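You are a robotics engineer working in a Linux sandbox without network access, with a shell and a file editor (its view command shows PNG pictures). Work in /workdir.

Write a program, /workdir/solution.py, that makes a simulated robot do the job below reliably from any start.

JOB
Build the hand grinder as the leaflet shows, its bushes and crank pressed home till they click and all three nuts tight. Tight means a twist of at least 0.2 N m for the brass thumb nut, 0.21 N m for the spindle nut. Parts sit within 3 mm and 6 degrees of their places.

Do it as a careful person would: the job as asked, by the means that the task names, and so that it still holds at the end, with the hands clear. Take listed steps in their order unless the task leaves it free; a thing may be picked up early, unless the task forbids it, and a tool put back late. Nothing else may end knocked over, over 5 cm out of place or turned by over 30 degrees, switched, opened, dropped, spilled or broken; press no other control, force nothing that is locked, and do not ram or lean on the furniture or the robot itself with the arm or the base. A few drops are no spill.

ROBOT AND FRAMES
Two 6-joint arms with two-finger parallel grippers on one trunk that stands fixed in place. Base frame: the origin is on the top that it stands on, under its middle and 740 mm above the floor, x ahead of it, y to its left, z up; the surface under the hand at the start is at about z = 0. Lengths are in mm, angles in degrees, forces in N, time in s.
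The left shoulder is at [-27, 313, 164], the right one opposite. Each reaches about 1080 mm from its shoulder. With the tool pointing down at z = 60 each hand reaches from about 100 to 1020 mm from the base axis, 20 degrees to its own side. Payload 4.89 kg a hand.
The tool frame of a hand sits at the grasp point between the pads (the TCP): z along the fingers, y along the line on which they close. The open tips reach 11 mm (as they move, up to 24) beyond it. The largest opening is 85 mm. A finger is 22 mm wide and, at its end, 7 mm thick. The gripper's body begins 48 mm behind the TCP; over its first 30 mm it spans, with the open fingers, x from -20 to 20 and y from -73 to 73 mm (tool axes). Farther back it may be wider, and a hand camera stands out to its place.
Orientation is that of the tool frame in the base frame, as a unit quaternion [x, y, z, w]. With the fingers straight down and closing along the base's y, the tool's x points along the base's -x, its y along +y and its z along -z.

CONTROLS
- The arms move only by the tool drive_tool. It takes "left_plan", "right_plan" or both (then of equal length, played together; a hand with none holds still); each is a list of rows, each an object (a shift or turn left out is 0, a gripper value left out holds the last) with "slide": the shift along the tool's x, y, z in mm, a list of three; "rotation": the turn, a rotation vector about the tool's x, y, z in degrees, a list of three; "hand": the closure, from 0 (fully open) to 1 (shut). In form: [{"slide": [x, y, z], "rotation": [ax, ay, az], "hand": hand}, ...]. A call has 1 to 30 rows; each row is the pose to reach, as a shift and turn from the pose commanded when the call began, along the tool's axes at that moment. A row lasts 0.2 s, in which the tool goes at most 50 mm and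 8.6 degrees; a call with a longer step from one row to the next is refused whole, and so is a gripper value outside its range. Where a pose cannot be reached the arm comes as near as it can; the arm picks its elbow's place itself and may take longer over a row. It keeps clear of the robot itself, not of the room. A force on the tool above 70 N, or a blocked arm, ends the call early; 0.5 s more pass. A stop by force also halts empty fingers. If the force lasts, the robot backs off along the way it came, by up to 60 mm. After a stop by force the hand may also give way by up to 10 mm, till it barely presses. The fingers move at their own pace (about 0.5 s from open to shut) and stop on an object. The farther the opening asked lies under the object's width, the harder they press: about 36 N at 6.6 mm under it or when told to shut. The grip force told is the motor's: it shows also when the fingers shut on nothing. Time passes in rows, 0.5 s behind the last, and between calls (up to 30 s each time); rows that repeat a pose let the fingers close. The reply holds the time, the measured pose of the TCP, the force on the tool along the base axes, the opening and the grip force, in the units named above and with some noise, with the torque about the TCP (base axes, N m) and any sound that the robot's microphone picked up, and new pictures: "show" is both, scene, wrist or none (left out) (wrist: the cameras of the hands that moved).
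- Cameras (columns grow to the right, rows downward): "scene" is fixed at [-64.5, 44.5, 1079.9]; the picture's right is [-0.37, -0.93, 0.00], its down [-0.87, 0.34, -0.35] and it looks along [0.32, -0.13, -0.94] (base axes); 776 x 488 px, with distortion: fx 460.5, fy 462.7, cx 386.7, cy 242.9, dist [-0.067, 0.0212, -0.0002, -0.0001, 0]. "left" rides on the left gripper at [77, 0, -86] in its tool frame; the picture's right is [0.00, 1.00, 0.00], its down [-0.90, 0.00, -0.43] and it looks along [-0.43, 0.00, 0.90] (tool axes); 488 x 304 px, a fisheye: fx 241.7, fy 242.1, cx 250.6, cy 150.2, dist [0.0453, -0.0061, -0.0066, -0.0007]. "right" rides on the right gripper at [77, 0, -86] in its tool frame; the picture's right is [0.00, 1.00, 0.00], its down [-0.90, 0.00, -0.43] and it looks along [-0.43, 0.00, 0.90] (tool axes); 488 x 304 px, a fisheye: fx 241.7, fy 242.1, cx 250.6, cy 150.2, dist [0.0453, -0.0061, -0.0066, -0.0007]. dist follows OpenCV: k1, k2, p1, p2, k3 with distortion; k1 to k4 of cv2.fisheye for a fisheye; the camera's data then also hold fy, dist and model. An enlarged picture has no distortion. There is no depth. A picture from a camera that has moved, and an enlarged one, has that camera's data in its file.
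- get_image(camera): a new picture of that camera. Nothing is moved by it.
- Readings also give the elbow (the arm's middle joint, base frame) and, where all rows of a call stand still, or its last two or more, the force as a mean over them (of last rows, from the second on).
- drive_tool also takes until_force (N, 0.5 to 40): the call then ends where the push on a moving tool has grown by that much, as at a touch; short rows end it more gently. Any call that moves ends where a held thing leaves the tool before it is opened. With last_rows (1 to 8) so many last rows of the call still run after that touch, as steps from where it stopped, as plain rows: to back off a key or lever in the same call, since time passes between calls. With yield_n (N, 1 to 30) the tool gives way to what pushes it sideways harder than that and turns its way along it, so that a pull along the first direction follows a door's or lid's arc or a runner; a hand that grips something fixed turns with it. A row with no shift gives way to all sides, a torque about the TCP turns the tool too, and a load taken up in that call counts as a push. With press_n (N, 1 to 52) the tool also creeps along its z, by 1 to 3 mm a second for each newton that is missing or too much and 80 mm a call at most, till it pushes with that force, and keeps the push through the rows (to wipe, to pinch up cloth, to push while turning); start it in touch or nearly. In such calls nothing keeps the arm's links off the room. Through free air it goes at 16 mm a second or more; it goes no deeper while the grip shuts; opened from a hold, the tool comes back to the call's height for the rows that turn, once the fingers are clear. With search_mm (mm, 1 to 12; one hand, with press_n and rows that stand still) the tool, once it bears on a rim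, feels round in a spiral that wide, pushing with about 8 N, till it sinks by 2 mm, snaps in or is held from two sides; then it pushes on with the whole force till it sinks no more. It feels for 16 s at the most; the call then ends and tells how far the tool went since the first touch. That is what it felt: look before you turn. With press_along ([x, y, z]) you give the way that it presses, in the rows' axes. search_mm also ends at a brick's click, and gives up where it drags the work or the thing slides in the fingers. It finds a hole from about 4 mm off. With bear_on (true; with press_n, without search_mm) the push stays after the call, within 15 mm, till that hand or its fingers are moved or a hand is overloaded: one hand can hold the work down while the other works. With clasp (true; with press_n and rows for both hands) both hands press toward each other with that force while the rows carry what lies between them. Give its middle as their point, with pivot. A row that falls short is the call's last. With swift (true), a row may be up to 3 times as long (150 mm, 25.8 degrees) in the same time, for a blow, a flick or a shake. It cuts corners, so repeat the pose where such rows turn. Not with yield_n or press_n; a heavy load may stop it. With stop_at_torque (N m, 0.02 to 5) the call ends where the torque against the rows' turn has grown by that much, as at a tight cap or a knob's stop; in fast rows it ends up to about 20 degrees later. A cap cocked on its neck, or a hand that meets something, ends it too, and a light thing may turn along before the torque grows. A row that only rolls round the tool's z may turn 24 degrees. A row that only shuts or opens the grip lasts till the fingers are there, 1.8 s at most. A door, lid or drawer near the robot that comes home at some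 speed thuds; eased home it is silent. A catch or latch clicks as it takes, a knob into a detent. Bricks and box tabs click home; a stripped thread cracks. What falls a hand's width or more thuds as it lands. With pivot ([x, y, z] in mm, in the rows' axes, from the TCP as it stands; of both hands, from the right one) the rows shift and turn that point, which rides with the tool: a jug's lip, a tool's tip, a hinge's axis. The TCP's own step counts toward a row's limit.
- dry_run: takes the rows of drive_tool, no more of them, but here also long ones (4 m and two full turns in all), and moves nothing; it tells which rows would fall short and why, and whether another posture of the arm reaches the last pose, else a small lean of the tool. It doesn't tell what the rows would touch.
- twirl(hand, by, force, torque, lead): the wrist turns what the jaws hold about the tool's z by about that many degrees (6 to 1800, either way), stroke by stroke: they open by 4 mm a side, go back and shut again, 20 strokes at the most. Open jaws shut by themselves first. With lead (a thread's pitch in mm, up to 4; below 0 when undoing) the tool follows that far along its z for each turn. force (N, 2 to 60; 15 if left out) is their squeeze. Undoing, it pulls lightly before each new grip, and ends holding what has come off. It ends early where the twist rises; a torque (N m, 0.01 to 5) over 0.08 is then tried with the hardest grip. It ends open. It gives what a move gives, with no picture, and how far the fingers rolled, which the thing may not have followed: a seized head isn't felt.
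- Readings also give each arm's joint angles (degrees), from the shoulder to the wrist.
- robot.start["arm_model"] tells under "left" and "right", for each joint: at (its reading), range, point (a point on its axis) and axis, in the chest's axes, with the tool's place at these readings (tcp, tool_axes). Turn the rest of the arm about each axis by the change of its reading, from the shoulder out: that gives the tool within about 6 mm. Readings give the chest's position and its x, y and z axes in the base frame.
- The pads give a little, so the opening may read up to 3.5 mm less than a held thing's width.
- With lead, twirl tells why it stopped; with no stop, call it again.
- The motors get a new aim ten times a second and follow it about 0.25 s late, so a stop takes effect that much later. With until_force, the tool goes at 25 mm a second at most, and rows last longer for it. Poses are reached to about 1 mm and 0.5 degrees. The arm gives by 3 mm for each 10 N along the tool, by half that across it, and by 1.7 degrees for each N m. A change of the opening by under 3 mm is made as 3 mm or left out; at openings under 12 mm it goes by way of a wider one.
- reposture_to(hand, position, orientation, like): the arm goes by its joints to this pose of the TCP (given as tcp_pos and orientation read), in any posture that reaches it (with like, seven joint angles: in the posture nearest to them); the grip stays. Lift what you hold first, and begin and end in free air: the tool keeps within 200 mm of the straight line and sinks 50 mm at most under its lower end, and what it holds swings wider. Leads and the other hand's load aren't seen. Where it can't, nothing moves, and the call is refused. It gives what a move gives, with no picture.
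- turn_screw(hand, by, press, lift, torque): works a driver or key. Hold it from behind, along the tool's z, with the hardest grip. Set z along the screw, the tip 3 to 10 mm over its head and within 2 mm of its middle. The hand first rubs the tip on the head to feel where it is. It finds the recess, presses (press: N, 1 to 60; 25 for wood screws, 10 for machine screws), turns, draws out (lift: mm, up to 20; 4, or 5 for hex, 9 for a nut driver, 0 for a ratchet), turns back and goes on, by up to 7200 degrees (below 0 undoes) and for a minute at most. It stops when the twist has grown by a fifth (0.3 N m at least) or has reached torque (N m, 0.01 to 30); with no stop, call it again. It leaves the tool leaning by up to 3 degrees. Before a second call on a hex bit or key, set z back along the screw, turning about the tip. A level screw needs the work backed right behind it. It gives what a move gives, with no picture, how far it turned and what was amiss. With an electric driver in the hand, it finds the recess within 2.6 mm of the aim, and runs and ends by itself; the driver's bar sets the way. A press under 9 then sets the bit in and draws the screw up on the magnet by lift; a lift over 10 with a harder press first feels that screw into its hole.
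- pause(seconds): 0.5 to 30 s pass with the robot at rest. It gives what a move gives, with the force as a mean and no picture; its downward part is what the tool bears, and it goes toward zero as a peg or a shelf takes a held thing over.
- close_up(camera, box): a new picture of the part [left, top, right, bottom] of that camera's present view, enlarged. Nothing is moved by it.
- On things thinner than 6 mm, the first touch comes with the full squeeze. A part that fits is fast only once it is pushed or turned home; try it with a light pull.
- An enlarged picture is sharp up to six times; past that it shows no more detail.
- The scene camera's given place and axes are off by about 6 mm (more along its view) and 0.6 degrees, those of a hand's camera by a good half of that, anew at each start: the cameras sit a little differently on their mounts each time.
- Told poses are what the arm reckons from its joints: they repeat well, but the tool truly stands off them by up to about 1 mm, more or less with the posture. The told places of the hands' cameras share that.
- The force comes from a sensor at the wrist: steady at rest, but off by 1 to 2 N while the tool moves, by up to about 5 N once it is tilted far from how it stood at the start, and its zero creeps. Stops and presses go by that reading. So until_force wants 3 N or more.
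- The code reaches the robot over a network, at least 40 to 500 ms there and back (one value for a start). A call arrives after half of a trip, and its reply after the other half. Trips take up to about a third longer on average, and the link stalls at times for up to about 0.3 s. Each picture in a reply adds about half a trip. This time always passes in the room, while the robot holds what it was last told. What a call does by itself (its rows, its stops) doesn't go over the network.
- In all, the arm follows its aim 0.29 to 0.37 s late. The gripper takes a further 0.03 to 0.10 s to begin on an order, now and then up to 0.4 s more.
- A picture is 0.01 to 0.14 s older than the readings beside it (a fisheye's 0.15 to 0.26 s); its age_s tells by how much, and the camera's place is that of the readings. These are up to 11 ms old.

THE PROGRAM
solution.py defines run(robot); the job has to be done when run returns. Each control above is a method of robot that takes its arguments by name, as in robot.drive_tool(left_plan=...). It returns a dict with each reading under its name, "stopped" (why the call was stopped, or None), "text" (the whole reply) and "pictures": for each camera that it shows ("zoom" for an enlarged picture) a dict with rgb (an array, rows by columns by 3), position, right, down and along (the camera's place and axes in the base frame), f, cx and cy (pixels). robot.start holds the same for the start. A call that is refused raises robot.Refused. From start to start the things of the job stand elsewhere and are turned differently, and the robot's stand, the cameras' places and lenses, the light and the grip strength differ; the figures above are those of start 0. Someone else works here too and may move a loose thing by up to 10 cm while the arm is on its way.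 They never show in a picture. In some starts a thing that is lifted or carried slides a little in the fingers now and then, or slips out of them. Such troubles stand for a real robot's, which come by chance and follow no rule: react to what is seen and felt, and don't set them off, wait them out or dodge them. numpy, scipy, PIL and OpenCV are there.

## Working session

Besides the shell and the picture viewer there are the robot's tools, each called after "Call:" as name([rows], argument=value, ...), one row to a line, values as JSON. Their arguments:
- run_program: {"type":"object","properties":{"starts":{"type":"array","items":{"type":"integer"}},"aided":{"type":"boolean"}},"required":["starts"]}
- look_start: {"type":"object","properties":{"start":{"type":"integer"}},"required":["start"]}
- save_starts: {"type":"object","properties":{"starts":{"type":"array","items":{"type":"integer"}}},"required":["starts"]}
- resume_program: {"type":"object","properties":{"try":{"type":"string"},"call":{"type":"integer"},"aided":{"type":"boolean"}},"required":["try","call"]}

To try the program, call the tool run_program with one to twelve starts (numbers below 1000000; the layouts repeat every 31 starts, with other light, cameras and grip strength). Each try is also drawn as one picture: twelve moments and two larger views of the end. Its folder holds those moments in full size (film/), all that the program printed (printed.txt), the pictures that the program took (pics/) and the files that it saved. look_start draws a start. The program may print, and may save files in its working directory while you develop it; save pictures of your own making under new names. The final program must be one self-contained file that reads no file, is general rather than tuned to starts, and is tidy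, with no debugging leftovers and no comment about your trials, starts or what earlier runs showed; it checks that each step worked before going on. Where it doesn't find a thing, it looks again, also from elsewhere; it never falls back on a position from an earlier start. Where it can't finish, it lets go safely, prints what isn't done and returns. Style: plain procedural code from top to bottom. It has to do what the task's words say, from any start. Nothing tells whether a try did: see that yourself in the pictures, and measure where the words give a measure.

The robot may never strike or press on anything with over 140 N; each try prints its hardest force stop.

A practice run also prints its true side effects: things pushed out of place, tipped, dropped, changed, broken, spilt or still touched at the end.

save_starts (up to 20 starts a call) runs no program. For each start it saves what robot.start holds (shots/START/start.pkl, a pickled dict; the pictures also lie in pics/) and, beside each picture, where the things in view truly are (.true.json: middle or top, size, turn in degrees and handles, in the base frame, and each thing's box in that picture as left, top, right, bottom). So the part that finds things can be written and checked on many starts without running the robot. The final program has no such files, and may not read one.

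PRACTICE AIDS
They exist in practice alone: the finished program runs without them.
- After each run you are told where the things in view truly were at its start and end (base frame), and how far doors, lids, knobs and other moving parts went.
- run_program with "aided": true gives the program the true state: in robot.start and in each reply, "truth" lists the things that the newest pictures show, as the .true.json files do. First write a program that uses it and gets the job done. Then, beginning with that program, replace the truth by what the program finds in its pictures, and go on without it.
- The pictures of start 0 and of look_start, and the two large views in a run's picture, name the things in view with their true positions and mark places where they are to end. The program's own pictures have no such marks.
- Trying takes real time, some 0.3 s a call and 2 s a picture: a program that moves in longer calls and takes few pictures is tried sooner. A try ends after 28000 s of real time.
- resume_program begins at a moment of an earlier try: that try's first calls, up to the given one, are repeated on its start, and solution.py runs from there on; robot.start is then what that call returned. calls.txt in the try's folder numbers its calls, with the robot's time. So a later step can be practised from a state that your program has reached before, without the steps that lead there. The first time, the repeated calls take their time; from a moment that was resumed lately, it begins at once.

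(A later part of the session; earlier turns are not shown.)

```bash
cd /workdir; head -c 29000 src/70_steps.py
```

```text
# ------------------------------------------------------------------ the steps of the leaflet
# A seat tells how deep a part goes in, how much of that is left to press or screw, how far the part
# is turned to and fro to ease it in, and the turns that it may have on the bed.

SEATS = {
    "bush": (14, 13, 0, ANY), "pinion": (17, 0, 6, ANY), "double gear": (17, 0, 8, ANY), "drive gear": (17, 0, 8, ANY),
    "pillar": (83, 0, 6, ANY), "bridge": (61, 0, 0.3, (0, 180)), "thumb nut": (17, 7.5, 0, ANY),
    "flange": (49, 0, 6, ANY), "stone": (41, 0, 6, ANY), "tool rest": (47, 0, 1, (0, 180)),
    "crank": (15, 13, 0, (180,)), "spindle nut": (17, 7.5, 0, ANY),
}
STEPS = [
    ("bush", (46, 0, 15)), ("bush", (0, 0, 15)), ("bush", (-46, 0, 15)), ("pinion", (46, 0, 20.2)),
    ("double gear", (0, 0, 20.2)), ("pillar", (92, 0, 14.4)), ("pillar", (-92, 0, 14.4)),
    ("drive gear", (-46, 0, 20.2)), ("bridge", (0, 0, 70.6)), ("thumb nut", (92, 0, 80.8)),
    ("thumb nut", (-92, 0, 80.8)), ("flange", (46, 0, 83)), ("stone", (46, 0, 91)), ("flange", (46, 0, 107.3)),
    ("spindle nut", (46, 0, 115.3)), ("tool rest", (46, -44, 14.6)), ("crank", (-46, 0, 98)),
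]
TO_DO = []
TIGHT = 0.4  # N m
LEAD, STROKE = 1.25, 30.0


def take(robot, part, plan):
    """Grips a part as planned, if it is still there; tells whether the hand holds it."""
    hand, width = plan["hand"], plan["width"]
    arm, part["pose"] = ARMS[hand], plan["pose"]
    make_way(robot, hand, [part["pose"][:3, 3], plan["seats"][0][:3, 3]])
    if not is_calibrated(hand):
        calibrate(robot, hand, part)
    set_gap(robot, hand, width + 12)
    if not travel(robot, hand, backed(part["pose"] @ plan["grip"], plan["back"])):
        return False
    middle, radius = bulk(part)
    give = (1.5, 1.5, 0.1, 0.01, 0.01, 0.01 if part["name"] in ROUND else 1.5)
    if measure([look(robot, hand, middle, radius + 10)], part, 3, give) < 0.45:
        part["pose"] = plan["pose"]
        return False
    goal = part["pose"] @ plan["grip"]
    go_straight(robot, hand, backed(goal, plan["back"] - 12))
    if not go_straight(robot, hand, goal, 5, until_force=8) or apart(arm["tool"], goal)[0] < 1.5:
        set_gap(robot, hand, 0, 4)
        if -5 < arm["gap"] - width < 2.5:
            arm["load"] = part, inverse(arm["tool"]) @ part["pose"]
            return True
    let_go(robot, hand, width + 12, plan["back"])
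    return False


def let_go(robot, hand, gap, back):
    arm = ARMS[hand]
    arm["load"] = None
    set_gap(robot, hand, gap)
    go_straight(robot, hand, backed(arm["aim"], back), 15)


def refit_load(robot, hand, side_views=()):
    """Sees how the part sits in the fingers, in which it may have slid; tells whether that is clear."""
    arm = ARMS[hand]
    part, axes = arm["load"][0], arm["tool"][:3, :3]
    middle, radius = bulk(part)
    views, shape, others, fits = [*side_views, look(robot, hand, middle, radius + 15)], part["shape"], neighbours(part), []
    for reach, turn in ((0, 0), (24, 0), (24, -10), (24, 10), (24, -22), (24, 22), (24, -36), (24, 36)):
        pose = arm["tool"] @ frame((0, 0, 15), (0, turn, 0)) @ frame((0, 0, -15)) @ arm["load"][1]
        give = (3, 0.6, 3, 0.3, 8, 1) if reach else (1, 0.6, 0.4, 0.3, 1, 1)
        part["pose"] = slide_to_edges(views[0], shape, pose, axes.T[[0, 2]], reach, others) if reach else pose
        for _ in range(2):
            read_teeth(views, part, others)
            part["pose"] = fit(views, shape, part["pose"], np.array(give), axes, others)
        agreed = np.mean([support(view, shape, part["pose"], others) for view in views])
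        fits.append((agreed - 0.025 * bool(reach) - abs(turn) / 500, part["pose"]))
        if len(fits) > 1 and max(agreed for agreed, _ in fits) > 0.75:
            break
    agreed, part["pose"] = max(fits, key=lambda fitted: fitted[0])
    read_teeth(views, part, others)
    arm["load"] = part, inverse(arm["tool"]) @ part["pose"]
    return agreed > 0.35


def locate_bed(robot, hand, spot):
    """Measures the bed anew from where the hand is; gives the view, or None if the bed isn't there."""
    bed, other = named("bed")[0], ARMS[OTHER[hand]]
    view, before = look(robot, hand, spot, 110), bed["pose"]
    view["blockers"] += [(hand_shape(other["gap"]) + WRIST_SHAPE, other["tool"])] * bool(other["load"])
    for reach in (0, 14):
        bed["pose"] = raised(before, -before[2, 3])
        if measure([view], bed, reach, (2, 2, 0.3, 0.01, 0.01, 1.5)) > 0.45:
            return view
    bed["pose"] = before
    return None


def look_from_side(robot, hand):
    """A view of a hand's load from the other hand, set right by the bed in it; in a list that may be empty."""
    bed, middle = named("bed")[0], bulk(ARMS[hand]["load"][0])[0]
    known_pose, yaw = bed["pose"], heading(ARMS[hand]["tool"][:2, 1])
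    tools = [viewpoint(middle, far, yaw + side + more, slant, 14)
             for more, slant, far, side in product((0, 25, -25, 50, -50), (65, 45), (240, 320), (0, 180))]
    view = go_to_one(robot, OTHER[hand], tools) and locate_bed(robot, OTHER[hand], middle * (1, 1, 0.7))
    make_way(robot, hand, [middle])
    if not view:
        return []
    view["pose"], bed["pose"] = known_pose @ inverse(bed["pose"]) @ view["pose"], known_pose
    return [view]


def seek_bed(robot):
    """Finds the bed again after it has been moved."""
    bed = named("bed")[0]
    views = watch(robot, bench_points(bed["pose"][:3, 3], 200, 40), 380, least=3)
    found = find_bed(views)
    if not found:
        raise Trouble("the bed isn't found")
    bed["pose"] = found["pose"]
    measure(views, bed, 6, (4, 4, 0.1, 0.01, 0.01, 4))


def bring(robot, hand, seats, back, rise):
    """Carries the load to above one of the seats; gives that seat's number, or None."""
    arm = ARMS[hand]
    tools = [seat @ inverse(arm["load"][1]) for seat in seats]
    for _, k in islice(ranked(hand, tools, arm["gap"] + 8, standing(), back, rise), 5):
        if travel(robot, hand, raised(tools[k], rise)):
            return k
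    return None


def sink(robot, hand, goal, force):
    """Lowers the load toward the goal till it bears on something; gives how much of the way is left."""
    arm = ARMS[hand]
    go_straight(robot, hand, raised(goal, min(arm["aim"][2, 3] - goal[2, 3], 12)), 4.5, until_force=force) \
        or go_straight(robot, hand, raised(goal, -2.5), 3, until_force=force)
    return arm["tool"][2, 3] - goal[2, 3]


def set_down(robot, hand, back, places):
    """Puts the load down on the first of these places that can be reached, and lets go of it."""
    arm = ARMS[hand]

    def feasible(place):
        return raised(place, max(4 - lowest(place @ inverse(arm["load"][1]), arm["gap"]), 0))

    k = bring(robot, hand, [feasible(place) for place in places], back, 30)
    if k is None:
        return False
    refit_load(robot, hand)
    goal = feasible(places[k]) @ inverse(arm["load"][1])
    go_straight(robot, hand, raised(goal, 12), 15)
    sink(robot, hand, goal, 4)
    let_go(robot, hand, arm["gap"] + 12, back)
    return True


def insert(robot, hand, place, back):
    """Lowers the load into its place on the bed and eases it in; gives the seat, or None if it isn't in."""
    arm, bed = ARMS[hand], named("bed")[0]
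    part = arm["load"][0]
    depth, rest, wiggle, turns = SEATS[part["name"]]
    depth = min(depth, 131 - place[2])
    seats = [frame(place, (0, 0, turn)) for turn in turns]
    for attempt in range(4):
        k = bring(robot, hand, [bed["pose"] @ seat for seat in seats], back, depth + 12)
        if k is None:
            return None
        if not locate_bed(robot, hand, apply(bed["pose"], place)):
            seek_bed(robot)
            continue
        in_doubt = attempt or tilt_of(arm["tool"]) < 150
        if not refit_load(robot, hand, look_from_side(robot, hand) if in_doubt else ()):
            continue
        goal = bed["pose"] @ seats[k] @ inverse(arm["load"][1])
        if arm_room(hand, goal) < 0 or hand_points(goal, arm["gap"])[:, 2].min() < 1:
            continue
        go_straight(robot, hand, raised(goal, max(depth + 4, arm["aim"][2, 3] - goal[2, 3] - 8)), 15)
        left = sink(robot, hand, goal, 4 if "nut" in part["name"] else 8)
        if attempt and left > depth - 1:
            drive(robot, hand, [{}] * 3, press_n=8, search_mm=4, press_along=(-arm["aim"][2, :3]).tolist())
            goal[:2, 3] = arm["aim"][:2, 3]
            left = sink(robot, hand, goal, 4)
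        for push in (4, 6, 8, 10):
            if left < rest + 1.2 or left > depth - 1:
                break
            axis = apply(bed["pose"], place)
            poses = [frame(axis, (0, 0, wiggle * share * push / 4)) @ frame(-axis) @ arm["aim"]
                     for share in (0.35, 0.7, 0.35, 0, -0.35, -0.7, -0.35, 0, 0, 0)]
            drive(robot, hand, rows_to(hand, poses), press_n=push, press_along=(-arm["aim"][2, :3]).tolist())
            left = arm["tool"][2, 3] - goal[2, 3]
        threadless = "nut" in part["name"] and left < 2
        if left < min(rest + 2, depth - 1) and not threadless:
            return seats[k]
        go_straight(robot, hand, raised(goal, depth + 12), 8)
        if threadless:
            arm["load"] = part, arm["load"][1] @ upside_down(part["name"])
            part["pose"] = arm["tool"] @ arm["load"][1]
            return None
    return None


def height_over(robot, hand, part, seat):
    """How far above its seat a part stands, as the hand's camera sees it; infinite if it isn't there."""
    bed, before = named("bed")[0], part["pose"]
    view = locate_bed(robot, hand, apply(bed["pose"] @ seat, top_of(part["name"]) / 2 * UP))
    if view:
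        place, fits = bed["pose"] @ seat, []
        for rise in (1, 8, 15):
            part["pose"] = slide_to_edges(view, part["shape"], raised(place, rise), [UP, 0 * UP], 4, neighbours(part))
            give = (0.3, 0.3, 2, 0.5, 0.5, 0.01 if part["name"] in ROUND else 3)
            fits.append((measure([view], part, 0, give), part["pose"]))
        agreed, part["pose"] = max(fits, key=lambda fitted: fitted[0])
        if agreed > 0.45:
            return part["pose"][2, 3] - place[2, 3]
    part["pose"] = before
    return np.inf


def sits(robot, hand, part, seat, limit):
    """Whether a part stands no higher than this above its seat; in doubt it is looked at from other sides."""
    for turn in (70, 140, None):
        if height_over(robot, hand, part, seat) < limit:
            return True
        spot = apply(named("bed")[0]["pose"] @ seat, top_of(part["name"]) / 2 * UP)
        yaw = heading(-ARMS[hand]["aim"][:2, 0])
        if turn is None or not go_to_one(robot, hand, [
                viewpoint(spot, far, yaw + side * more, slant, 14)
                for slant, far, more, side in product((40, 25), (200, 260), (turn, 105), (1, -1))]):
            return False


def stand_over(robot, tools, gap, things, back):
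    """Brings a hand, opened so far, to behind the best of these poses; gives the hand and the pose."""
    spots = [tools[0][:3, 3]]
    options = [(cost + effort(hand, tools[k]) / 2, hand, tools[k]) for hand in SIDE if is_calibrated(hand)
               for cost, k in islice(ranked(hand, tools, gap, things, back, back, parking(OTHER[hand], spots)[0]), 8)]
    for _, hand, tool in sorted(options, key=lambda option: option[0])[:8]:
        make_way(robot, hand, spots)
        set_gap(robot, hand, gap)
        if travel(robot, hand, backed(tool, back)):
            return hand, tool
    raise Trouble("no hand gets to its place")


def press_home(robot, part, seat):
    """Presses a bush or the crank into its seat with the shut fingers; tells whether it clicked home."""
    for force in (35, 45):
        place = named("bed")[0]["pose"] @ seat
        tools = [pointing_down(place[:3, 3] + (22 + tip_reach(0)) * UP, yaw) for yaw in ANY]
        hand, tool = stand_over(robot, tools, 0, standing(part), max(part["pose"][2, 3] - place[2, 3], 0) + 8)
        reply = drive(robot, hand, [{}] * 12, press_n=force)
        high = ARMS[hand]["tool"][2, 3] - tool[2, 3]
        go_straight(robot, hand, raised(tool, 40))
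        if abs(high) < (2.5 if "heard" in reply["text"] else 0.9 if force > 40 else 0):
            return True
    return False


def twirl_down(robot, hand, lowest_tool):
    """Turns the nut between the fingers till it is tight or sinks no more; tells whether it is tight."""
    arm = ARMS[hand]
    for _ in range(5):
        before = arm["tool"][2, 3]
        turn = float(np.clip((before - lowest_tool) * 360 / LEAD, 180, 1800))
        told = take_readings(robot.twirl(hand=hand, by=turn, force=15, torque=TIGHT, lead=LEAD))["text"]
        arm["aim"] = arm["tool"]
        if "stopped" in told or before - arm["tool"][2, 3] < 0.3 or arm["tool"][2, 3] < lowest_tool:
            break
    slipped_at = re.search(r"at about ([\d.]+) N m", told)
    return "rose to the torque" in told or bool(slipped_at) and float(slipped_at[1]) > 0.7 * TIGHT


def between_arms(hand, tool, other):
    """The least distance between the links of an arm and the links and the hand of the other."""
    mine, others = links(hand, posture(hand, tool)), links(OTHER[hand], posture(OTHER[hand], other))
    others = np.vstack([others, np.c_[hand_points(other, 60)[::12], np.zeros(len(hand_skin(60)[::12]))]])
    return (cdist(mine[:, :3], others[:, :3]) - mine[:, 3:] - others[:, 3]).min()


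def stone_holds(nut, gap, step):
    """Ways for a hand to turn the nut while the other grips the stone from the side: hand and both poses."""
    stone, things, options = named("bed")[0]["pose"] @ frame(dict(STEPS)["stone"]), standing(), []
    strokes = [frame(turn=(0, 0, turn)) for turn in np.linspace(0, STROKE, 4)]
    for hand in filter(is_calibrated, SIDE):
        holder, away, holds = OTHER[hand], parking(OTHER[hand], [stone[:3, 3]])[0], []
        tools = [tool for tool in (nut @ frame(turn=(0, 0, yaw)) for yaw in ANY)
                 if min(arm_room(hand, pose, away) for pose in (tool, tool @ strokes[-1], backed(tool, 130))) > 0]
        for yaw, pitch in product(range(0, 360, step), (-76, -69, -62, -55, 76, 90)) if tools else ():
            side = stone @ frame(turn=(0, 0, yaw)) @ grip_pose(6, 56, pitch, 7.5)
            free = min(arm_room(holder, backed(side, far), backed(nut, 200)) for far in (0, 70))
            room = min(room_at(hand_points(backed(side, far), 68), 0, things) for far in (0, 20, 40, 70)) if free > 0 else 0
            holds += [(150 / (room + 1) + 150 / (free + 8), side)] if room > 1.5 else []
        for cost, side in sorted(holds, key=lambda option: option[0])[:20]:
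            pairs = []
            for tool in tools:
                free = min(between_arms(hand, tool, side), between_arms(holder, side, tool), AMPLE + 10) - 10
                if free > 0 and min(arm_room(holder, backed(side, 70), backed(tool, 130)),
                                    arm_room(hand, backed(tool, 130), backed(side, 70))) > 0:
                    swept = [new_thing("hand", tool @ stroke, hand_shape(gap) + WRIST_SHAPE) for stroke in strokes]
                    room = room_at(hand_points(side, 62), 0, swept)
                    pairs += [(cost + 150 / room + 150 / (free + 8), hand, tool, side)] if room > 3 else []
            options += sorted(pairs, key=lambda option: option[0])[:1]
    return [option[1:] for option in sorted(options, key=lambda option: option[0])]


def hold_stone(robot, hand, tool, side):
    """Brings a hand to above the nut and lets the other grip the stone; tells whether it holds it."""
    holder = OTHER[hand]
    make_way(robot, hand, [tool[:3, 3]])
    set_gap(robot, holder, 68)
    if not (travel(robot, hand, backed(tool, 130)) and travel(robot, holder, backed(side, 70))
            and reachable(robot, holder, line(ARMS[holder]["aim"], side, 10))):
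        return False
    go_straight(robot, holder, backed(side, 50))
    if not go_straight(robot, holder, side, 5, until_force=8):
        set_gap(robot, holder, 0, 4)
        if abs(ARMS[holder]["gap"] - 55) < 4 and reachable(robot, hand, line(ARMS[hand]["aim"], tool, 10)):
            return True
    let_go(robot, holder, 68, 70)
    return False


def wrench(robot, hand, tool, gap, lowest_tool):
    """Turns the nut in short strokes and feels the twist at the end of each; tells whether it is tight."""
    arm, turns, firm = ARMS[hand], np.linspace(0, STROKE, 7)[1:].tolist(), 0
    if go_straight(robot, hand, tool, 5, until_force=8):
        return False
    for _ in range(12 + int(max(tool[2, 3] - lowest_tool, 0) * 360 / STROKE / LEAD)):
        idle = arm["twist"]
        set_gap(robot, hand, 0, 4)
        drive(robot, hand, [{"rotation": [0, 0, turn]} for turn in turns + [STROKE] * 3])
        twist = arm["twist"] - idle
        set_gap(robot, hand, gap, 3)
        firm += twist > 0.7 * TIGHT
        if twist > TIGHT or firm > 1:
            return True
        down = STROKE * LEAD / 360 * bool(arm["tool"][2, 3] > lowest_tool)
        drive(robot, hand, [{"rotation": [0, 0, -turn], "slide": [0, 0, down]} for turn in turns + [STROKE] * 2])
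    return False


def tighten_held(robot, part, seat, grip, gap):
    """Tightens the nut on the spindle, which turns along unless its stone is held; tells whether it is tight."""
    place = named("bed")[0]["pose"] @ seat
    nut = raised(place, max(part["pose"][2, 3] - place[2, 3], 0)) @ grip
    for hand, tool, side in (option for step in (10, 3) for option in stone_holds(nut, gap, step)[:5]):
        set_gap(robot, hand, gap)
        if hold_stone(robot, hand, tool, side):
            go_straight(robot, hand, backed(tool, 24), 15)
            tight = wrench(robot, hand, tool, gap, (place @ grip)[2, 3])
            go_straight(robot, hand, backed(tool, 130), 15)
            let_go(robot, OTHER[hand], 68, 70)
            make_way(robot, hand, [place[:3, 3]])
            if tight:
                return hand
    raise Trouble("the spindle nut can't be tightened")


def tighten(robot, part, seat):
    """Screws a nut down; tells whether it is tight in its place."""
    width, bed = HOLDS[part["name"]][0]["width"], named("bed")[0]
    grip, on_spindle = grip_pose(8, width, 0), part["name"] == "spindle nut"
    for _ in range(4):
        place = raised(bed["pose"] @ seat, max(part["pose"][2, 3] - seat[2, 3], 0))
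        tools = [place @ frame(turn=(0, 0, yaw)) @ grip for yaw in ANY]
        hand, tool = stand_over(robot, tools, width + 8, standing(part), 24)
        if height_over(robot, hand, part, seat) < np.inf:
            tool = frame(part["pose"][:3, 3] - place[:3, 3]) @ tool
        go_straight(robot, hand, tool, 5, until_force=8)
        tight = twirl_down(robot, hand, (seat @ grip)[2, 3] - (0.5 if on_spindle else 2))
        let_go(robot, hand, max(width + 8, ARMS[hand]["gap"]), 40)
        if on_spindle and sits(robot, hand, part, seat, 12):
            hand, tight = tighten_held(robot, part, seat, grip, width + 8), True
        if sits(robot, hand, part, seat, 2.5 if tight else 12) == tight:
            return tight
    return False


def build_in(part, seat):
    """Makes a part one with the bed."""
    bed = named("bed")[0]
    for prism in part["shape"]:
        ends = np.sort(apply(seat, [(*prism["at"], prism["low"]), (*prism["at"], prism["high"])])[:, 2])
        bed["shape"].append({**prism, "at": apply(seat, (*prism["at"], 0))[:2], "low": ends[0], "high": ends[1],
                             "phase": prism["phase"] + heading(seat[:2, 0])})
    bed.pop("ball", None)
    forget(part)


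def recover(robot, hand, seats, gap):
    """Looks for the part that has slipped out of a hand; gives its seat if it has fallen into that."""
    arm, bed = ARMS[hand], named("bed")[0]
    part, arm["load"] = arm["load"][0], None
    set_gap(robot, hand, gap)
    go_straight(robot, hand, backed(arm["aim"], 50), 15)
    for seat in sorted(seats, key=lambda seat: sum(apart(bed["pose"] @ seat, part["pose"])))[:1]:
        above = size((bed["pose"] @ seat - part["pose"])[:2, 3]) < 12
        if above and sits(robot, hand, part, seat, SEATS[part["name"]][1] + 2.8):
            return seat
    forget(part)
    go_straight(robot, hand, raised(arm["aim"], max(140 - lowest(arm["aim"], 0), 0)))
    set_gap(robot, hand, 85)
    for radius in (130, 320, 900):
        if any(found["name"] == part["name"] for found in restock(robot, bulk(part)[0], radius, [part["name"]])):
            break
    return None


def put_in(robot, part, place, spoilt):
    """Takes a part to its place, if any, or else to a better spot on the bench; gives the seat that it is in."""
    name, bed = part["name"], named("bed")[0]
    depth, rest, _, turns = SEATS[name]
    seats = [frame(place, (0, 0, turn)) for turn in turns if place]
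    direct = place and plan_move(part, [bed["pose"] @ seat for seat in seats], min(depth, 131 - place[2]) + 12, spoilt)
    plan = direct or plan_relay(part, spoilt)
    if plan is None:
        spoilt.clear()
        restock(robot, bulk(part)[0], 130)
        return None
    hand, back = plan["hand"], plan["back"]
    spoilt.append((hand, plan["pose"] @ plan["grip"]))
    try:
        if not take(robot, part, plan):
            return None
        go_straight(robot, hand, raised(ARMS[hand]["aim"], 24), 8)
        seat = insert(robot, hand, place, back) if direct else None
        if seat is not None:
            let_go(robot, hand, plan["width"] + 7, back + 10)
            return seat if sits(robot, hand, part, seat, rest + 2.8) else None
        places = free_places(part, resting(name, 180 * (part["pose"][2, 2] < -0.5), 0)) if direct else plan["seats"]
        if not set_down(robot, hand, back, places) and not set_down(robot, hand, back, [plan["pose"]]):
            raise Trouble(f"the {name} can't be put down")
        return None
    except Slipped:
        spoilt.pop()
        return recover(robot, hand, seats, plan["width"] + 7)


def mount(robot, name, place):
    """Does one step: fetches a part, puts it in its place, makes it fast and checks it."""
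    spoilt = []
    for _ in range(12):
        part = fetch(robot, name)
        seat = put_in(robot, part, place, spoilt)
        if seat is not None and (not SEATS[name][1] or (tighten if "nut" in name else press_home)(robot, part, seat)):
            build_in(part, seat)
            return
    raise Trouble(f"the {name} doesn't go into its place")


# ------------------------------------------------------------------ making room for the shoulders


def shoulder_room(points):
    """How far points keep from the rings that the housings of the shoulders sweep."""
    out = np.array([np.linalg.norm((points - foot(hand))[:, :2], axis=1) for hand in SIDE])
    return np.hypot(out - HOUSING_ASIDE, points[:, 2] - SHOULDER).min() - HOUSING


def in_the_way():
    """The loose parts that keep an arm from swinging."""
    return [part for part in standing() if part["name"] in SEATS
            and shoulder_room(apply(part["pose"], part_skin(part["name"]))) < 0]


def clear_shoulders(robot):
    """Moves the loose parts that keep an arm from swinging to free spots; tells whether there were any."""
    spoilt, count = [], len(in_the_way())
    for attempt in range(3 * count):
        parts = in_the_way()
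        part = parts and inspect(robot, parts[attempt % len(parts)])
        if any(part is other for other in in_the_way()):
            put_in(robot, part, None, spoilt)
    return count > 0


def shift_bed(robot):
    """Slides the bed a little by its socket if the grinder would keep an arm from swinging; tells whether it did."""
    bed = named("bed")[0]
    grinder = np.vstack([apply(raised(frame(place, (0, 0, SEATS[name][3][0])), SEATS[name][1]), part_skin(name)[::3])
                         for name, place in STEPS if place[2] > 70])

    def room(move):
        beside = room_at(apply(bed["pose"] @ move, part_skin("bed")[::3]), 0, standing(bed) + [MAST, FEET])
        return min(shoulder_room(apply(bed["pose"] @ move, grinder)), beside - 3)

    if shoulder_room(apply(bed["pose"], grinder)) > 3:
        return False
    move = max((frame(shift, (0, 0, turn)) for shift in shift_grid(42, (0,), 7) for turn in (-20, 0, 20)),
               key=lambda move: room(move) - sum(apart(move, np.eye(4))) / 20)
    grips = [frame((46, -44, 0), (0, 0, turn)) @ grip_pose(38, 22, pitch) for turn in range(0, 360, 90) for pitch in (0, 25, -25)]
    hand, tool = stand_over(robot, [bed["pose"] @ grip for grip in grips], 36, standing(), 45)
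    grip = inverse(bed["pose"]) @ tool
    if locate_bed(robot, hand, bed["pose"][:3, 3]):
        go_straight(robot, hand, backed(bed["pose"] @ grip, 32))
        if not go_straight(robot, hand, bed["pose"] @ grip, 5, until_force=8):
            set_gap(robot, hand, 0, 4)
            go_straight(robot, hand, raised(bed["pose"] @ move @ grip, 2), 4, until_force=38)
            moved = ARMS[hand]["tool"] @ inverse(grip)
            bed["pose"] = frame(moved[:3, 3] * (1, 1, 0), (0, 0, heading(moved[:2, 0])))
        let_go(robot, hand, 36, 45)
    return True
```

```bash
cd /workdir; cat src/90_run.py; cat dev/drv.py; cat dev/lib.py; cat dev/fd.py; cat dev/odd.py; cat dev/sand.py; cat tmp/t15.py
```

```text
def clear_hands(robot):
    """Puts down what a hand still holds and parks both arms."""
    for hand, arm in ARMS.items():
        try:
            if arm["load"]:
                part = arm["load"][0]
                if not set_down(robot, hand, 40, free_places(part, resting(part["name"], 0, 0))):
                    sink(robot, hand, raised(arm["aim"], -lowest(arm["aim"], arm["gap"], arm["load"])), 4)
                    let_go(robot, hand, arm["gap"] + 12, 40)
            elif arm["grip"] > 10 and arm["gap"] > 3:
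                let_go(robot, hand, arm["gap"] + 12, 70)
        except Slipped:
            arm["load"] = None
    for hand in SIDE:
        make_way(robot, hand, [bed["pose"][:3, 3] for bed in named("bed")] or [np.array([300.0, 0, 0])])


def run(robot):
    wake(robot)
    TO_DO[:] = STEPS
    try:
        survey(robot, look_at_feet(robot))
        if shift_bed(robot) | clear_shoulders(robot):
            survey(robot)
        while TO_DO:
            clear_shoulders(robot)
            mount(robot, *TO_DO[0])
            TO_DO.pop(0)
    except (Trouble, robot.Refused) as trouble:
        print(f"Stopped: {trouble}. Not done: {', '.join(name for name, _ in TO_DO)}.")
    clear_hands(robot)
"""Development driver: runs the program with logging."""
import sys; sys.path.insert(0,'/workdir/dev')
import lib, time, pickle, traceback, numpy as np, cv2
from aid import NAMES, true_pose
G=lib.__dict__
LOG=open('log.txt','w'); DEPTH=[0]; R=[None]; T0=time.time()
FAILS=[]
def log(*a):
    note=f" !{len(FAILS)} travels failed, first {FAILS[0]}" if FAILS else ''; FAILS.clear()
    print(f"[{R[0].n} {R[0].t:.0f}s]"+' '*DEPTH[0],*a,note,file=LOG,flush=True)
def P(pose): return f"({pose[0,3]:.1f},{pose[1,3]:.1f},{pose[2,3]:.1f} t{lib.tilt_of(pose):.1f} y{lib.heading(pose[:2,0]):.0f})"
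def short(x):
    if isinstance(x,dict):
        if 'grip' in x: return f"plan[{x['hand']} c{x['cost']:.0f} w{x['width']} b{x['back']} pitch{180-lib.tilt_of(x['grip']):.0f} tool{P(x['pose']@x['grip'])}]"
        if 'rgb' in x: return 'view'
        if 'name' in x: return f"{x['name']}{P(x['pose'])}"+(f"s{x['sure']:.2f}" if 'sure' in x else '')
    if isinstance(x,np.ndarray): return P(x) if x.shape==(4,4) else str(np.round(x).astype(int).tolist()) if x.size<7 else f"{len(x)}pts"
    if isinstance(x,(list,tuple)):
        if len(x) and isinstance(x[0],dict) and 'rgb' in x[0]: return f"{len(x)}views"
        if len(x)>3 and not isinstance(x[0],dict): return f"[{len(x)}]"
        return '['+' '.join(short(e) for e in x)+']'
    if isinstance(x,(float,np.floating)): return f"{x:.2f}"
    if isinstance(x,Robot) or callable(x): return ''
    return str(x)
def truth_note(thing):
    ts=[t for t in R[0].truth.values() if NAMES.get(t['name'])==thing['name']]
    if not ts: return ''
    pts=lib.apply(thing['pose'],lib.part_skin(thing['name'])); c=(pts.min(0)+pts.max(0))/2
    t=min(ts,key=lambda t:np.linalg.norm(c-t['centre']))
    return f"true{t['centre']} tilt{t['tilt']} yaw{t['yaw']} z{t['foot_top_z']}"
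class Robot:
    def __init__(s,r): s.r=r; s.Refused=r.Refused; s.start=r.start; s.n=0; s.t=0; s.truth={}; s.pics=0; s.take(r.start)
    def take(s,r):
        for t in r.get('truth') or (): s.truth[(t['name'],tuple(t['centre']))]=t
    def fresh(s,hand):
        if s.start.get('truth'): s.truth={}; s.get_image(camera=hand)
    def __getattr__(s,k):
        f=getattr(s.r,k)
        def g(**kw):
            try: r=f(**kw)
            except s.Refused as e: log('REFUSED',k,str(e)[:200]); raise
            s.n+=1; s.t=r.get('t') or s.t; s.take(r); s.pics+=k=='close_up'
            opts={a:b for a,b in kw.items() if not a.endswith('_plan') and a!='press_along'}
            extra=[l[:170] for l in r['text'].split('\n') if l and not l.startswith(('left','right','chest','t:','truth','stops so far'))]
            if k=='dry_run' and 'fall short' in r['text']: log('DRY',r['text'][28:150].replace('\n',' '))
            if k=='twirl' and s.start.get('truth'):
                s.fresh(kw['hand']); log('truth',[(t['name'],t['centre'],t['yaw']) for t in s.truth.values() if any(w in t['name'] for w in('crank','spindle','bed','stone'))])
            extra=[e for e in extra if not e.startswith('hardest')]; rows=kw.get('left_plan') or kw.get('right_plan') or [{}]
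            if k=='drive_tool' and rows[-1]=={'rotation':[0,0,lib.STROKE]}: opts['stroke']=1
            if k in('drive_tool','twirl') and (extra or 'press_n' in opts or 'stroke' in opts):
                h=kw.get('hand') or ('left' if 'left_plan' in kw else 'right')
                log(f"{k} {h} {opts} p={r.get(h+'_tcp_pos')} F={r.get(h+'_wrist_force')} T={r.get(h+'_ft_torque')} gap={r.get(h+'_finger_gap')} {extra}")
            return r
        return g
def slim(v): return {k:x for k,x in v.items() if k not in('smooth','label','left','redness')}
def dump(name,**kw):
    pickle.dump({'arms':{h:{k:v for k,v in a.items() if k!='lens'} for h,a in lib.ARMS.items()},'things':lib.THINGS,'todo':lib.TO_DO,'n':R[0].n,'truth':list(R[0].truth.values()),**kw},open(f'{name}.pkl','wb'))
def safely(f,*a):
    try: return f(*a)
    except Exception as e: return 'HOOKFAIL '+repr(e)
def wrap(name,before=False,after=None,quiet=None,pre=None):
    f=G[name]
    def g(*a,**k):
        head=name+'('+' '.join(filter(None,[short(x) for x in a]))+')'
        if before: log(head)
        if pre: safely(pre,*a)
        t=time.process_time(); DEPTH[0]+=1
        try: r=f(*a,**k)
        except BaseException as e: DEPTH[0]-=1; log(name,'RAISED',type(e).__name__,e) if before else 0; raise
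        DEPTH[0]-=1
        if not (quiet and quiet(r)): log(name if before else head,'->',short(r),safely(after,r,*a) if after else '',f"cpu{time.process_time()-t:.0f}" if time.process_time()-t>3 else '')
        return r
    G[name]=g
def after_measure(r,views,thing,*a):
    if r<0.5: dump(f'm{R[0].n}',views=[slim(v) for v in views],thing=thing)
    return P(thing['pose'])
def after_inspect(r,robot,part):
    return ''
def after_height(r,robot,hand,part,seat):
    robot.fresh(hand); return truth_note(part)
def after_refit(r,robot,hand,side=()):
    a=lib.ARMS[hand]; robot.fresh(hand); dump(f'r{R[0].n}',views=[slim(v) for v in (*side,LAST[0])],hand=hand,old=OLD[0])
    return f"moved {np.round(a['load'][1][:3,3]-OLD[0][:3,3],1)} turned {np.round(lib.turn_of(a['load'][1]@lib.inverse(OLD[0])),1)} gap {a['gap']} {P(a['load'][0]['pose'])} {truth_note(a['load'][0])}"
LAST=[None]
OLD=[None]
def pre_refit(robot,hand,*_): OLD[0]=lib.ARMS[hand]['load'][1]
def pre_recover(robot,hand,*_):
    a=lib.ARMS[hand]; log('DROP',short(a['load'][0]),'low',round(lib.lowest(a['tool'],0,a['load'])),'from bed',round(lib.size((a['tool']-lib.named('bed')[0]['pose'])[:2,3]))); print('DROP',short(a['load'][0]))
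def after_recover(r,robot,hand,*_):
    robot.fresh(hand); return [(t['name'],t['centre'],t['tilt']) for t in robot.truth.values() if t['tilt']>3]
def pre_stock(views,middle,radius,*_): dump(f's{R[0].n}',views=[slim(v) for v in views],middle=middle,radius=radius)
def after_survey(r,robot,*_):
    return ' '.join(short(t) for t in lib.THINGS if t['name'] not in lib.SEATS)
def after_wrench(robot,h):
    robot.fresh(h); return [(t['name'],t['centre'],t['yaw']) for t in robot.truth.values() if any(w in t['name'] for w in('spindle','bed','stone'))]
def install():
    wrap('look_at_feet',True,after=lambda r,robot:' '.join(short(t) for t in lib.THINGS[2:])); wrap('clear_shoulders',quiet=lambda r:not r); wrap('shift_bed',quiet=lambda r:not r,after=lambda r,robot:short(lib.named('bed')[0]))
    wrap('survey',True,after_survey); wrap('mount',True,pre=lambda *a:dump(f'c{R[0].n}')); wrap('watch',quiet=lambda r:len(r)==2); wrap('take_stock',pre=pre_stock); wrap('find_bed')
    wrap('calibrate',after=lambda r,robot,hand,t:f"{np.round((lib.inverse(lib.CAMERA_MOUNT)@lib.ARMS[hand]['mount'])[:3,3],1)} {np.round(lib.turn_of(lib.inverse(lib.CAMERA_MOUNT)@lib.ARMS[hand]['mount']),2)} {P(t['pose'])}")
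    wrap('confirm',after=lambda r,v,p:short(p)+' '+truth_note(p),pre=lambda v,p:dump(f'i{R[0].n}',views=[slim(x) for x in v],thing=p)); wrap('inspect',True); wrap('measure',after=after_measure); wrap('plan_move'); wrap('plan_relay'); wrap('take',after=lambda r,robot,p,plan:f"gap {lib.ARMS[plan['hand']]['gap']}")
    wrap('refit_load',after=after_refit,pre=pre_refit); wrap('seek_bed',True); wrap('look_from_side'); wrap('bring',quiet=lambda r:r is not None); wrap('sink'); wrap('set_down',True); wrap('insert',True); wrap('height_over',after=after_height); wrap('sits',quiet=lambda r:r)
    wrap('press_home',True); wrap('tighten',True); wrap('hold_stone',after=lambda r,robot,h,*_:P(lib.ARMS[lib.OTHER[h]]['tool'])); wrap('wrench',after=lambda r,robot,h,*_:after_wrench(robot,h)); wrap('twirl_down'); wrap('recover',True,after=after_recover,pre=pre_recover); wrap('restock',True)
    tr=G['travel']
    def travel(robot,hand,goal):
        r=tr(robot,hand,goal)
        if not r: FAILS.append(hand[0]+P(goal))
        return r
    G['travel']=travel
    lk=G['look']
    def look(*a):
        LAST[0]=lk(*a); return LAST[0]
    G['look']=look
def run(robot,main=None):
    cv2.setNumThreads(1)
    R[0]=Robot(robot); install()
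    try: (main or lib.run)(R[0])
    except Exception: log(traceback.format_exc()); print(traceback.format_exc()[-900:])
    dump('end'); print(f"todo {len(lib.TO_DO)} robot {R[0].t:.0f}s real {time.time()-T0:.0f}s cpu {time.process_time():.0f}s pics {R[0].pics}")
import glob,sys,pickle,time,os
_src=''.join(open(f).read() for f in sorted(glob.glob('/workdir/src/*.py')))
open('/workdir/tmp/main.py','w').write(_src)
exec(compile(_src,'/workdir/tmp/main.py','exec'))
np.set_printoptions(suppress=True,linewidth=200,precision=3)
def mkview(p,pose,tool=None,gap=85):
    rgb=p['rgb']
    log=cv2.GaussianBlur(rgb.astype(np.float32),(0,0),0.8)
    return {'rgb':rgb,'smooth':log,'pose':pose,'f':p['f'],'centre':np.array([p['cx'],p['cy']]),'faint':0.035,'blockers':[(hand_shape(gap),tool)] if tool is not None else [],'tool':tool}
def T_of(t,R):
    T=np.eye(4);T[:3,:3]=R;T[:3,3]=t;return T
def draw(view,items,scale=2,crop=None,gamma=0.7):
    im=cv2.resize((255*(view['rgb'][:,:,::-1]/255.)**gamma).astype(np.uint8),None,fx=scale,fy=scale,interpolation=cv2.INTER_CUBIC)
    allp=[]
    for shape,pose,others in items:
        pts,tan=edges(view,shape,pose,others)
        if not len(pts): continue
        px,n=pixels_and_normals(view,apply(pose,pts),tan@pose[:3,:3].T)
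        off,tr=nearest_edges(view,px,n,1.2); allp.append(px)
        for q,t in zip(px,tr):
            c=((q+.5)*scale-.5)
            cv2.circle(im,(int(c[0]*16),int(c[1]*16)),12,(0,255,255) if t>.4 else (255,0,255),-1,cv2.LINE_AA,4)
    if crop and allp:
        a=np.vstack(allp); c=((a.min(0)+a.max(0))/2*scale).astype(int); w=int((a.max(0)-a.min(0)).max()*scale/2)+20
        im=cv2.copyMakeBorder(im,w,w,w,w,0)[c[1]:c[1]+2*w,c[0]:c[0]+2*w]; im=cv2.resize(im,(crop,crop),interpolation=cv2.INTER_AREA)
    return im
def tile(ims,cols,name='/workdir/tmp/a.png'):
    H=max(i.shape[0] for i in ims);W=max(i.shape[1] for i in ims)
    ims=[cv2.copyMakeBorder(i,0,H-i.shape[0],0,W-i.shape[1],0) for i in ims]
    while len(ims)%cols: ims.append(ims[0]*0)
    cv2.imwrite(name,np.vstack([np.hstack(ims[i:i+cols]) for i in range(0,len(ims),cols)]))
import sys; sys.path.insert(0,'/workdir/dev')
from aid import *
PAL=np.array([(0,0,0),(90,110,120),(150,190,215),(40,80,140),(150,150,150),(0,170,0),(0,120,255),(0,255,255),(220,150,255),(0,0,255),(255,100,0),(70,50,50),(255,255,255)],np.uint8)
def load(s,run='023'):
    d=pickle.load(open(f'/workdir/runs/{run}_start{s}/survey.pkl','rb'))
    for v in d['views']:
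        v['smooth']=cv2.GaussianBlur(v['rgb'].astype(np.float32),(0,0),.8); v['slack']=4
        v['balls']=np.vstack([links(h,posture(h,v['arms'][h])) if h==v['hand'] else arm_balls(h,v['arms'][h]) for h in SIDE]+[[(-5,0,20,50),(-30,0,80,50)]])
    return d
def tilt(P): return round(float(np.degrees(np.arccos(np.clip(P[2,2],-1,1)))))
def judge(found,truth):
    T=[t for t in truth if t['name'] in NAMES]; used=set(); out=[]
    for f in found:
        c=bulk(f)[0]
        k=min(range(len(T)),key=lambda k:size(c[:2]-T[k]['centre'][:2])); e=size(c[:2]-T[k]['centre'][:2])
        if e<25 and NAMES[T[k]['name']]==f['name']:
            used|={j for j in range(len(T)) if T[j]['name']==T[k]['name'] and size(np.array(T[j]['centre'])-T[k]['centre'])<10}
            bad=abs(tilt(f['pose'])-T[k]['tilt'])>10
            out.append(f"{f['name'][:6]} {f['sure']:.2f}/{e:.0f}"+(f" TILT {tilt(f['pose'])} vs {T[k]['tilt']}" if bad else ''))
        else: out.append(f"[EXTRA {f['name']} {np.round(c).astype(int).tolist()} t{tilt(f['pose'])} {f['sure']:.2f}]")
    print('; '.join(out)); print('   missing',[(T[k]['name'],T[k]['centre']) for k in range(len(T)) if k not in used])
def overlay(v,things,label=False):
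    im=PAL[v['label']].copy() if label else v['rgb'][:,:,::-1].copy()
    for t in things:
        for c,p in patches(v,t['shape'],t['pose']): cv2.polylines(im,[np.rint(p*8).astype(np.int32)],True,(255,0,255) if label else (255,255,0),1,cv2.LINE_AA,3)
    return im
def nearest_view(V,c): return min(V,key=lambda v:size(project(v,[c])[0]-(244,150)))
import json
def pic_view(path,mount=CAMERA_MOUNT,gap=85):
    j=json.load(open(path+'.json')); rgb=cv2.imread(path+'.png')[:,:,::-1].copy()
    C=T_of(j['position'],np.c_[j['right'],j['down'],j['along']]); tool=C@inverse(CAMERA_MOUNT)
    v=mkview({'rgb':rgb,**j},tool@mount,tool,gap); v['slack']=1; v['balls']=np.zeros((0,4)); return v
def undump(path):
    d=pickle.load(open(path,'rb')); ARMS.clear(); ARMS.update(d['arms']); THINGS[:]=d['things']; TO_DO[:]=d['todo']
    for a in ARMS.values(): a.setdefault('woods',[])
    for v in d.get('views',()):
        v['smooth']=cv2.GaussianBlur(v['rgb'].astype(np.float32),(0,0),.8); read_colours(v); v['left']=v['label'].copy()
    return d
"""Only the steps with something unusual."""
import sys,subprocess,re
for l in subprocess.run(['python','/workdir/dev/lg.py',*sys.argv[1:]],capture_output=True,text=True).stdout.split('\n'):
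    l=re.sub(r'\[#\d+ (survey|look_at_feet[^\]]*)\] ','',l); l=re.sub(r'(W-?[\d.]+ ){4,}(?=W)','W.. ',l); l=re.sub(r'(?<= )(\.\d\d ){3,}','... ',l); l=re.sub(r'\[#\d+ (hold_stone|wrench\(\w+)-> True *\] ','',l)
    if l.startswith('==') or re.search(r'CF|NOPLAN|FAIL|LEANT|STOP|\[#|dry|!\d|SIDE|hinf|CRACK|relay|rf([3-9]|\d\d)|/([4-9]|\d\d) |Trace',l): print(l[:430])
import sys; sys.path.insert(0,'/workdir/dev')
import drv, lib, pickle
from lib import *
from drv import log, P
def setup(robot,path):
    d=pickle.load(open(path,'rb')); ARMS.clear(); ARMS.update(d['arms']); THINGS[:]=d['things']; TO_DO[:]=d['todo']
    st=pickle.load(open('/workdir/shots/12/start.pkl','rb'))
    for h in SIDE: ARMS[h].update(lens=st['pictures'][h],load=None)
    if robot:
        take_readings(robot.pause(seconds=0.5))
        for a in ARMS.values(): a['aim']=a['tool']
def tell(robot,*names):
    robot.truth={}
    for c in('scene','left','right'): robot.get_image(camera=c)
    print([(t['name'],t['centre'],t['yaw'],t['tilt']) for t in robot.truth.values() if any(w in t['name'] for w in names)])
def state(h):
    a=ARMS[h]; return f"{h} {P(a['tool'])} gap {a['gap']} F{a['force']} T{a['torque']}"
SWEEP=[rod(33,6,46,'grey'),rod(60,46,60,'grey'),rod(78,60,145,'grey'),rod(104,112,170,'grey'),rod(45,170,285,'grey')]
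def plan(cands,nut_tools,things):
    out=[]
    for h in SIDE:
        o=OTHER[h]
        ns=sorted(nut_tools,key=lambda t:abs(posture(o,t)[5]))[0]
        far=tool_of(o,np.array([SIDE[o]*80,420,610,0,0,0]))
        for tag,tool,gap in cands:
            room=min(room_at(hand_points(backed(tool,b),gap),0,things) for b in(0,15,30,60))
            if room<0.5: continue
            own=arm_room(h,tool,far)
            if own<0: continue
            a,b=links(h,posture(h,tool)),links(o,posture(o,ns))
            ll=(cdist(a[:,:3],b[:,:3])-a[:,3:]-b[:,3]).min()
            out.append((round(min(room,6)*3+min(own,30)+min(ll,60),1),h,tag,round(room,1),round(own),round(ll),tool,ns,gap))
    return sorted(out,key=lambda x:-x[0])
def options(mode):
    bed=named('bed')[0]; nut=bed['pose']@frame((46,0,122.5))
    nut_tools=[nut@frame(turn=(0,0,y))@grip_pose(8,30.6,0) for y in ANY]
    things=standing(*named('spindle nut'))+[new_thing('sweep',raised(nut,-7),SWEEP)]
    if mode=='stone': c=[((y,p,f),bed['pose']@frame((46,0,91),(0,0,y))@grip_pose(f,56,p,7.5),62) for y in ANY for p in(62,76,90,-62,-76,-90) for f in(2,6)]
    if mode=='trap': c=[((y,p,f),bed['pose']@frame((-92,0,81),(0,0,y))@grip_pose(f,26.6,p),34) for y in(0,180) for p in(0,6,-6) for f in(5,7)]
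    if mode=='handle': c=[((y,p,f),bed['pose']@frame((-86,0,98),(0,0,y))@grip_pose(f,18,p),28) for y in ANY for p in(0,25,-25,50,-50) for f in(34,)]
    return plan(c,nut_tools,things)
def experiment(robot,mode):
    setup(robot,'/workdir/runs/034_start12/c629.pkl')
    tell(robot,'bed','crank','spindle','stone','gear','rest')
    for t in named('spindle nut'): forget(t)
    _,h,tag,room,own,ll,tool,ns,gap=options(mode)[0]; o=OTHER[h]; print(h,tag,room,own,ll)
    spot=[ns[:3,3]]
    THINGS.append(new_thing('spindle nut',named('bed')[0]['pose']@frame((46,0,122.5))))
    make_way(robot,h,spot); make_way(robot,o,spot)
    set_gap(robot,o,39); print(travel(robot,o,backed(ns,24)), go_straight(robot,o,ns,5,until_force=8))
    set_gap(robot,h,gap)
    ar=lib.arm_room; far=tool_of(o,np.array([SIDE[o]*80,420,610,0,0,0]))
    if not travel(robot,h,backed(tool,90)):
        lib.arm_room=lambda hand,t,other=None: ar(hand,t,far)
        print('coarse check skipped',travel(robot,h,backed(tool,90)))
    print(robot.dry_run(**{h+'_plan':rows_to(h,line(ARMS[h]['aim'],tool,10))})['text'][:200])
    print(go_straight(robot,h,tool,5,until_force=8),state(h),apart(ARMS[h]['tool'],tool))
    set_gap(robot,h,0,4); print(state(h))
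    for k in range(4):
        r=take_readings(robot.twirl(hand=o,by=1800,force=15,torque=0.3,lead=1.25))
        print([l for l in r['text'].split('\n') if l.startswith(('stop','fingers','heard'))],state(o),state(h))
        tell(robot,'bed','crank','spindle','stone')
        if 'stopped' in r['text']: break
    for c in('scene',h,o): robot.get_image(camera=c)
def probe(robot,o,sign,steps):
    set_gap(robot,o,0,4); out=[]
    for k in range(steps):
        take_readings(robot.drive_tool(**{o+'_plan':[{'rotation':[0,0,sign*1.0]}]*4})); a=ARMS[o]
        out.append((round(heading(a['tool'][:2,0]),1),float(a['torque'][2])))
        if sign>0 and abs(a['torque'][2])>0.34: break
    print(out); a['aim']=a['tool']; set_gap(robot,o,45,4)
def verify(robot):
    experiment(robot,'stone'); o='left'; ARMS[o]['aim']=ARMS[o]['tool']
    probe(robot,o,1,10); tell(robot,'spindle','stone')
    probe(robot,o,-1,25); tell(robot,'spindle','stone')
def harder(robot):
    import io,contextlib
    with contextlib.redirect_stdout(io.StringIO()): experiment(robot,'stone')
    o='left'; tell(robot,'spindle','stone')
    for tq in (0.3,0.4,0.5,0.65,0.8):
        r=take_readings(robot.twirl(hand=o,by=1800,force=15,torque=tq,lead=1.25))
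        print(tq,[l for l in r['text'].split('\n') if l.startswith(('stop','fingers','heard','strokes'))],state('right'))
        tell(robot,'spindle','stone','bed')
        if 'rose' not in r['text']: break
def feel(robot):
    setup(robot,'/workdir/runs/034_start12/'+FIRST)
    part=inspect(robot,named('bridge')[0]); h='left'
    best=None
    for flip in (0,180):
        pose=part['pose']@frame(turn=(0,0,flip)); grip=frame((-69,0,0))@grip_pose(1.2,32,0)
        c=stance_cost(h,pose@grip,44,standing(part),parking('right',[pose[:3,3]])[0])
        if best is None or c<best[0]: best=(c,pose,grip)
    print(take(robot,part,{'hand':h,'pose':best[1],'grip':best[2],'width':32,'back':32,'seats':[best[1]]}))
    go_straight(robot,h,raised(ARMS[h]['aim'],60),8)
    def probe(tip,yaw,tag):
        pose=frame((*tip[:2],0),(0,0,yaw))@frame((-107,0,0))
        pts=apply(pose,[(x,y,9.8) for x in np.arange(-20,107.1,3) for y in(-16,-8,0,8,16)])
        B=links('right',posture('right',ARMS['right']['tool']))[4:]
        d=cdist(pts[:,:2],B[:,:2]); zs=np.where(d<B[:,3],B[:,2]-np.sqrt(np.maximum(B[:,3]**2-d**2,0)),999); pred=min(zs.min(),tip[2]+40)
        z=tip[2]; tool=raised(pose,z-9.8)@inverse(ARMS[h]['load'][1])
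        far=frame(turn=(0,0,yaw))[:3,0]*-40
        ar=lib.arm_room; lib.arm_room=lambda hand,t,other=None: ar(hand,t,tool_of('right',np.array([-115,420,610,0,0,0])))
        ok=tag!=(205,0) or travel(robot,h,frame(far)@tool); lib.arm_room=ar
        if not ok: print(tag,'no way'); return
        go_straight(robot,h,frame(far)@tool,15,until_force=8)
        if go_straight(robot,h,tool,8,until_force=4): print(tag,'touch on the way in',ARMS[h]['load'][0]['pose'][:3,3]-pose[:3,3])
        else:
            take_readings(robot.pause(seconds=0.5)); t0=ARMS[h]['torque']; f0=ARMS[h]['force']
            for k in range(40):
                r=drive(robot,h,rows_to(h,[raised(tool,1.5*k)]*2))
                if size(ARMS[h]['torque']-t0)>0.12 or r['stopped'] or z+1.5*k>pred+6: break
            print(tag,'top at',round(apply(ARMS[h]['load'][0]['pose'],(107,0,9.8))[2],1),'model',round(zs.min(),1),np.round(ARMS[h]['torque']-t0,2),r['stopped'],flush=True)
            go_straight(robot,h,tool,8)
        go_straight(robot,h,frame(far)@tool,15)
    print(travel(robot,'right',tool_of('right',np.array([-45,400,610,0,0,0]))),joints(posture('right',ARMS['right']['aim'])))
    ahead,aside=arm_axes('right',-45); yaw=heading(-aside)
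    for a,b in ((205,0),(195,0),(185,0),(175,0),(160,0),(140,0),(110,0),(130,45),(130,-45),(130,65),(130,-65)):
        probe(foot('right')+a*aside+b*ahead+(0,0,68),yaw,(a,b))
FIRST=sorted((f.split('/')[-1] for f in glob.glob('/workdir/runs/034_start12/c*.pkl')),key=lambda f:int(f[1:-4]))[0]
"""confirm on all recorded close views; tilted ones, or all with 'all'."""
import sys; sys.path.insert(0,'dev')
from fd import *
import glob
mode=sys.argv[1]
for f in sorted(glob.glob('runs/0[345]*/i[0-9]*.pkl')):
    d=pickle.load(open(f,'rb')); p=d['thing']; c=bulk(p)[0]
    T=[t for t in d['truth'] if NAMES.get(t['name'])==p['name'] and size(c[:2]-t['centre'][:2])<40]
    t=min(T,key=lambda t:size(c-t['centre'])) if T else None
    kind='ghost' if t is None else 'tilted' if t['tilt']>3 else 'level'
    if kind!=mode or not d['truth']: continue
    d=undump(f); part=[x for x in THINGS if x['name']==p['name'] and size(x['pose']-p['pose'])<1e-6][0]; V=d['views']
    t0=time.time(); ok=confirm(V,part); dt=time.time()-t0
    ag=measure(V,dict(part),0,(.1,.1,.1,.01,.01,.01))
    print(f[5:],p['name'],ok,f"ag{ag:.2f} s{part['sure']:.2f} t{tilt(part['pose'])}",t and (t['tilt'],round(size(bulk(part)[0]-t['centre']),1)),f'{dt:.1f}s',flush=True)
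```

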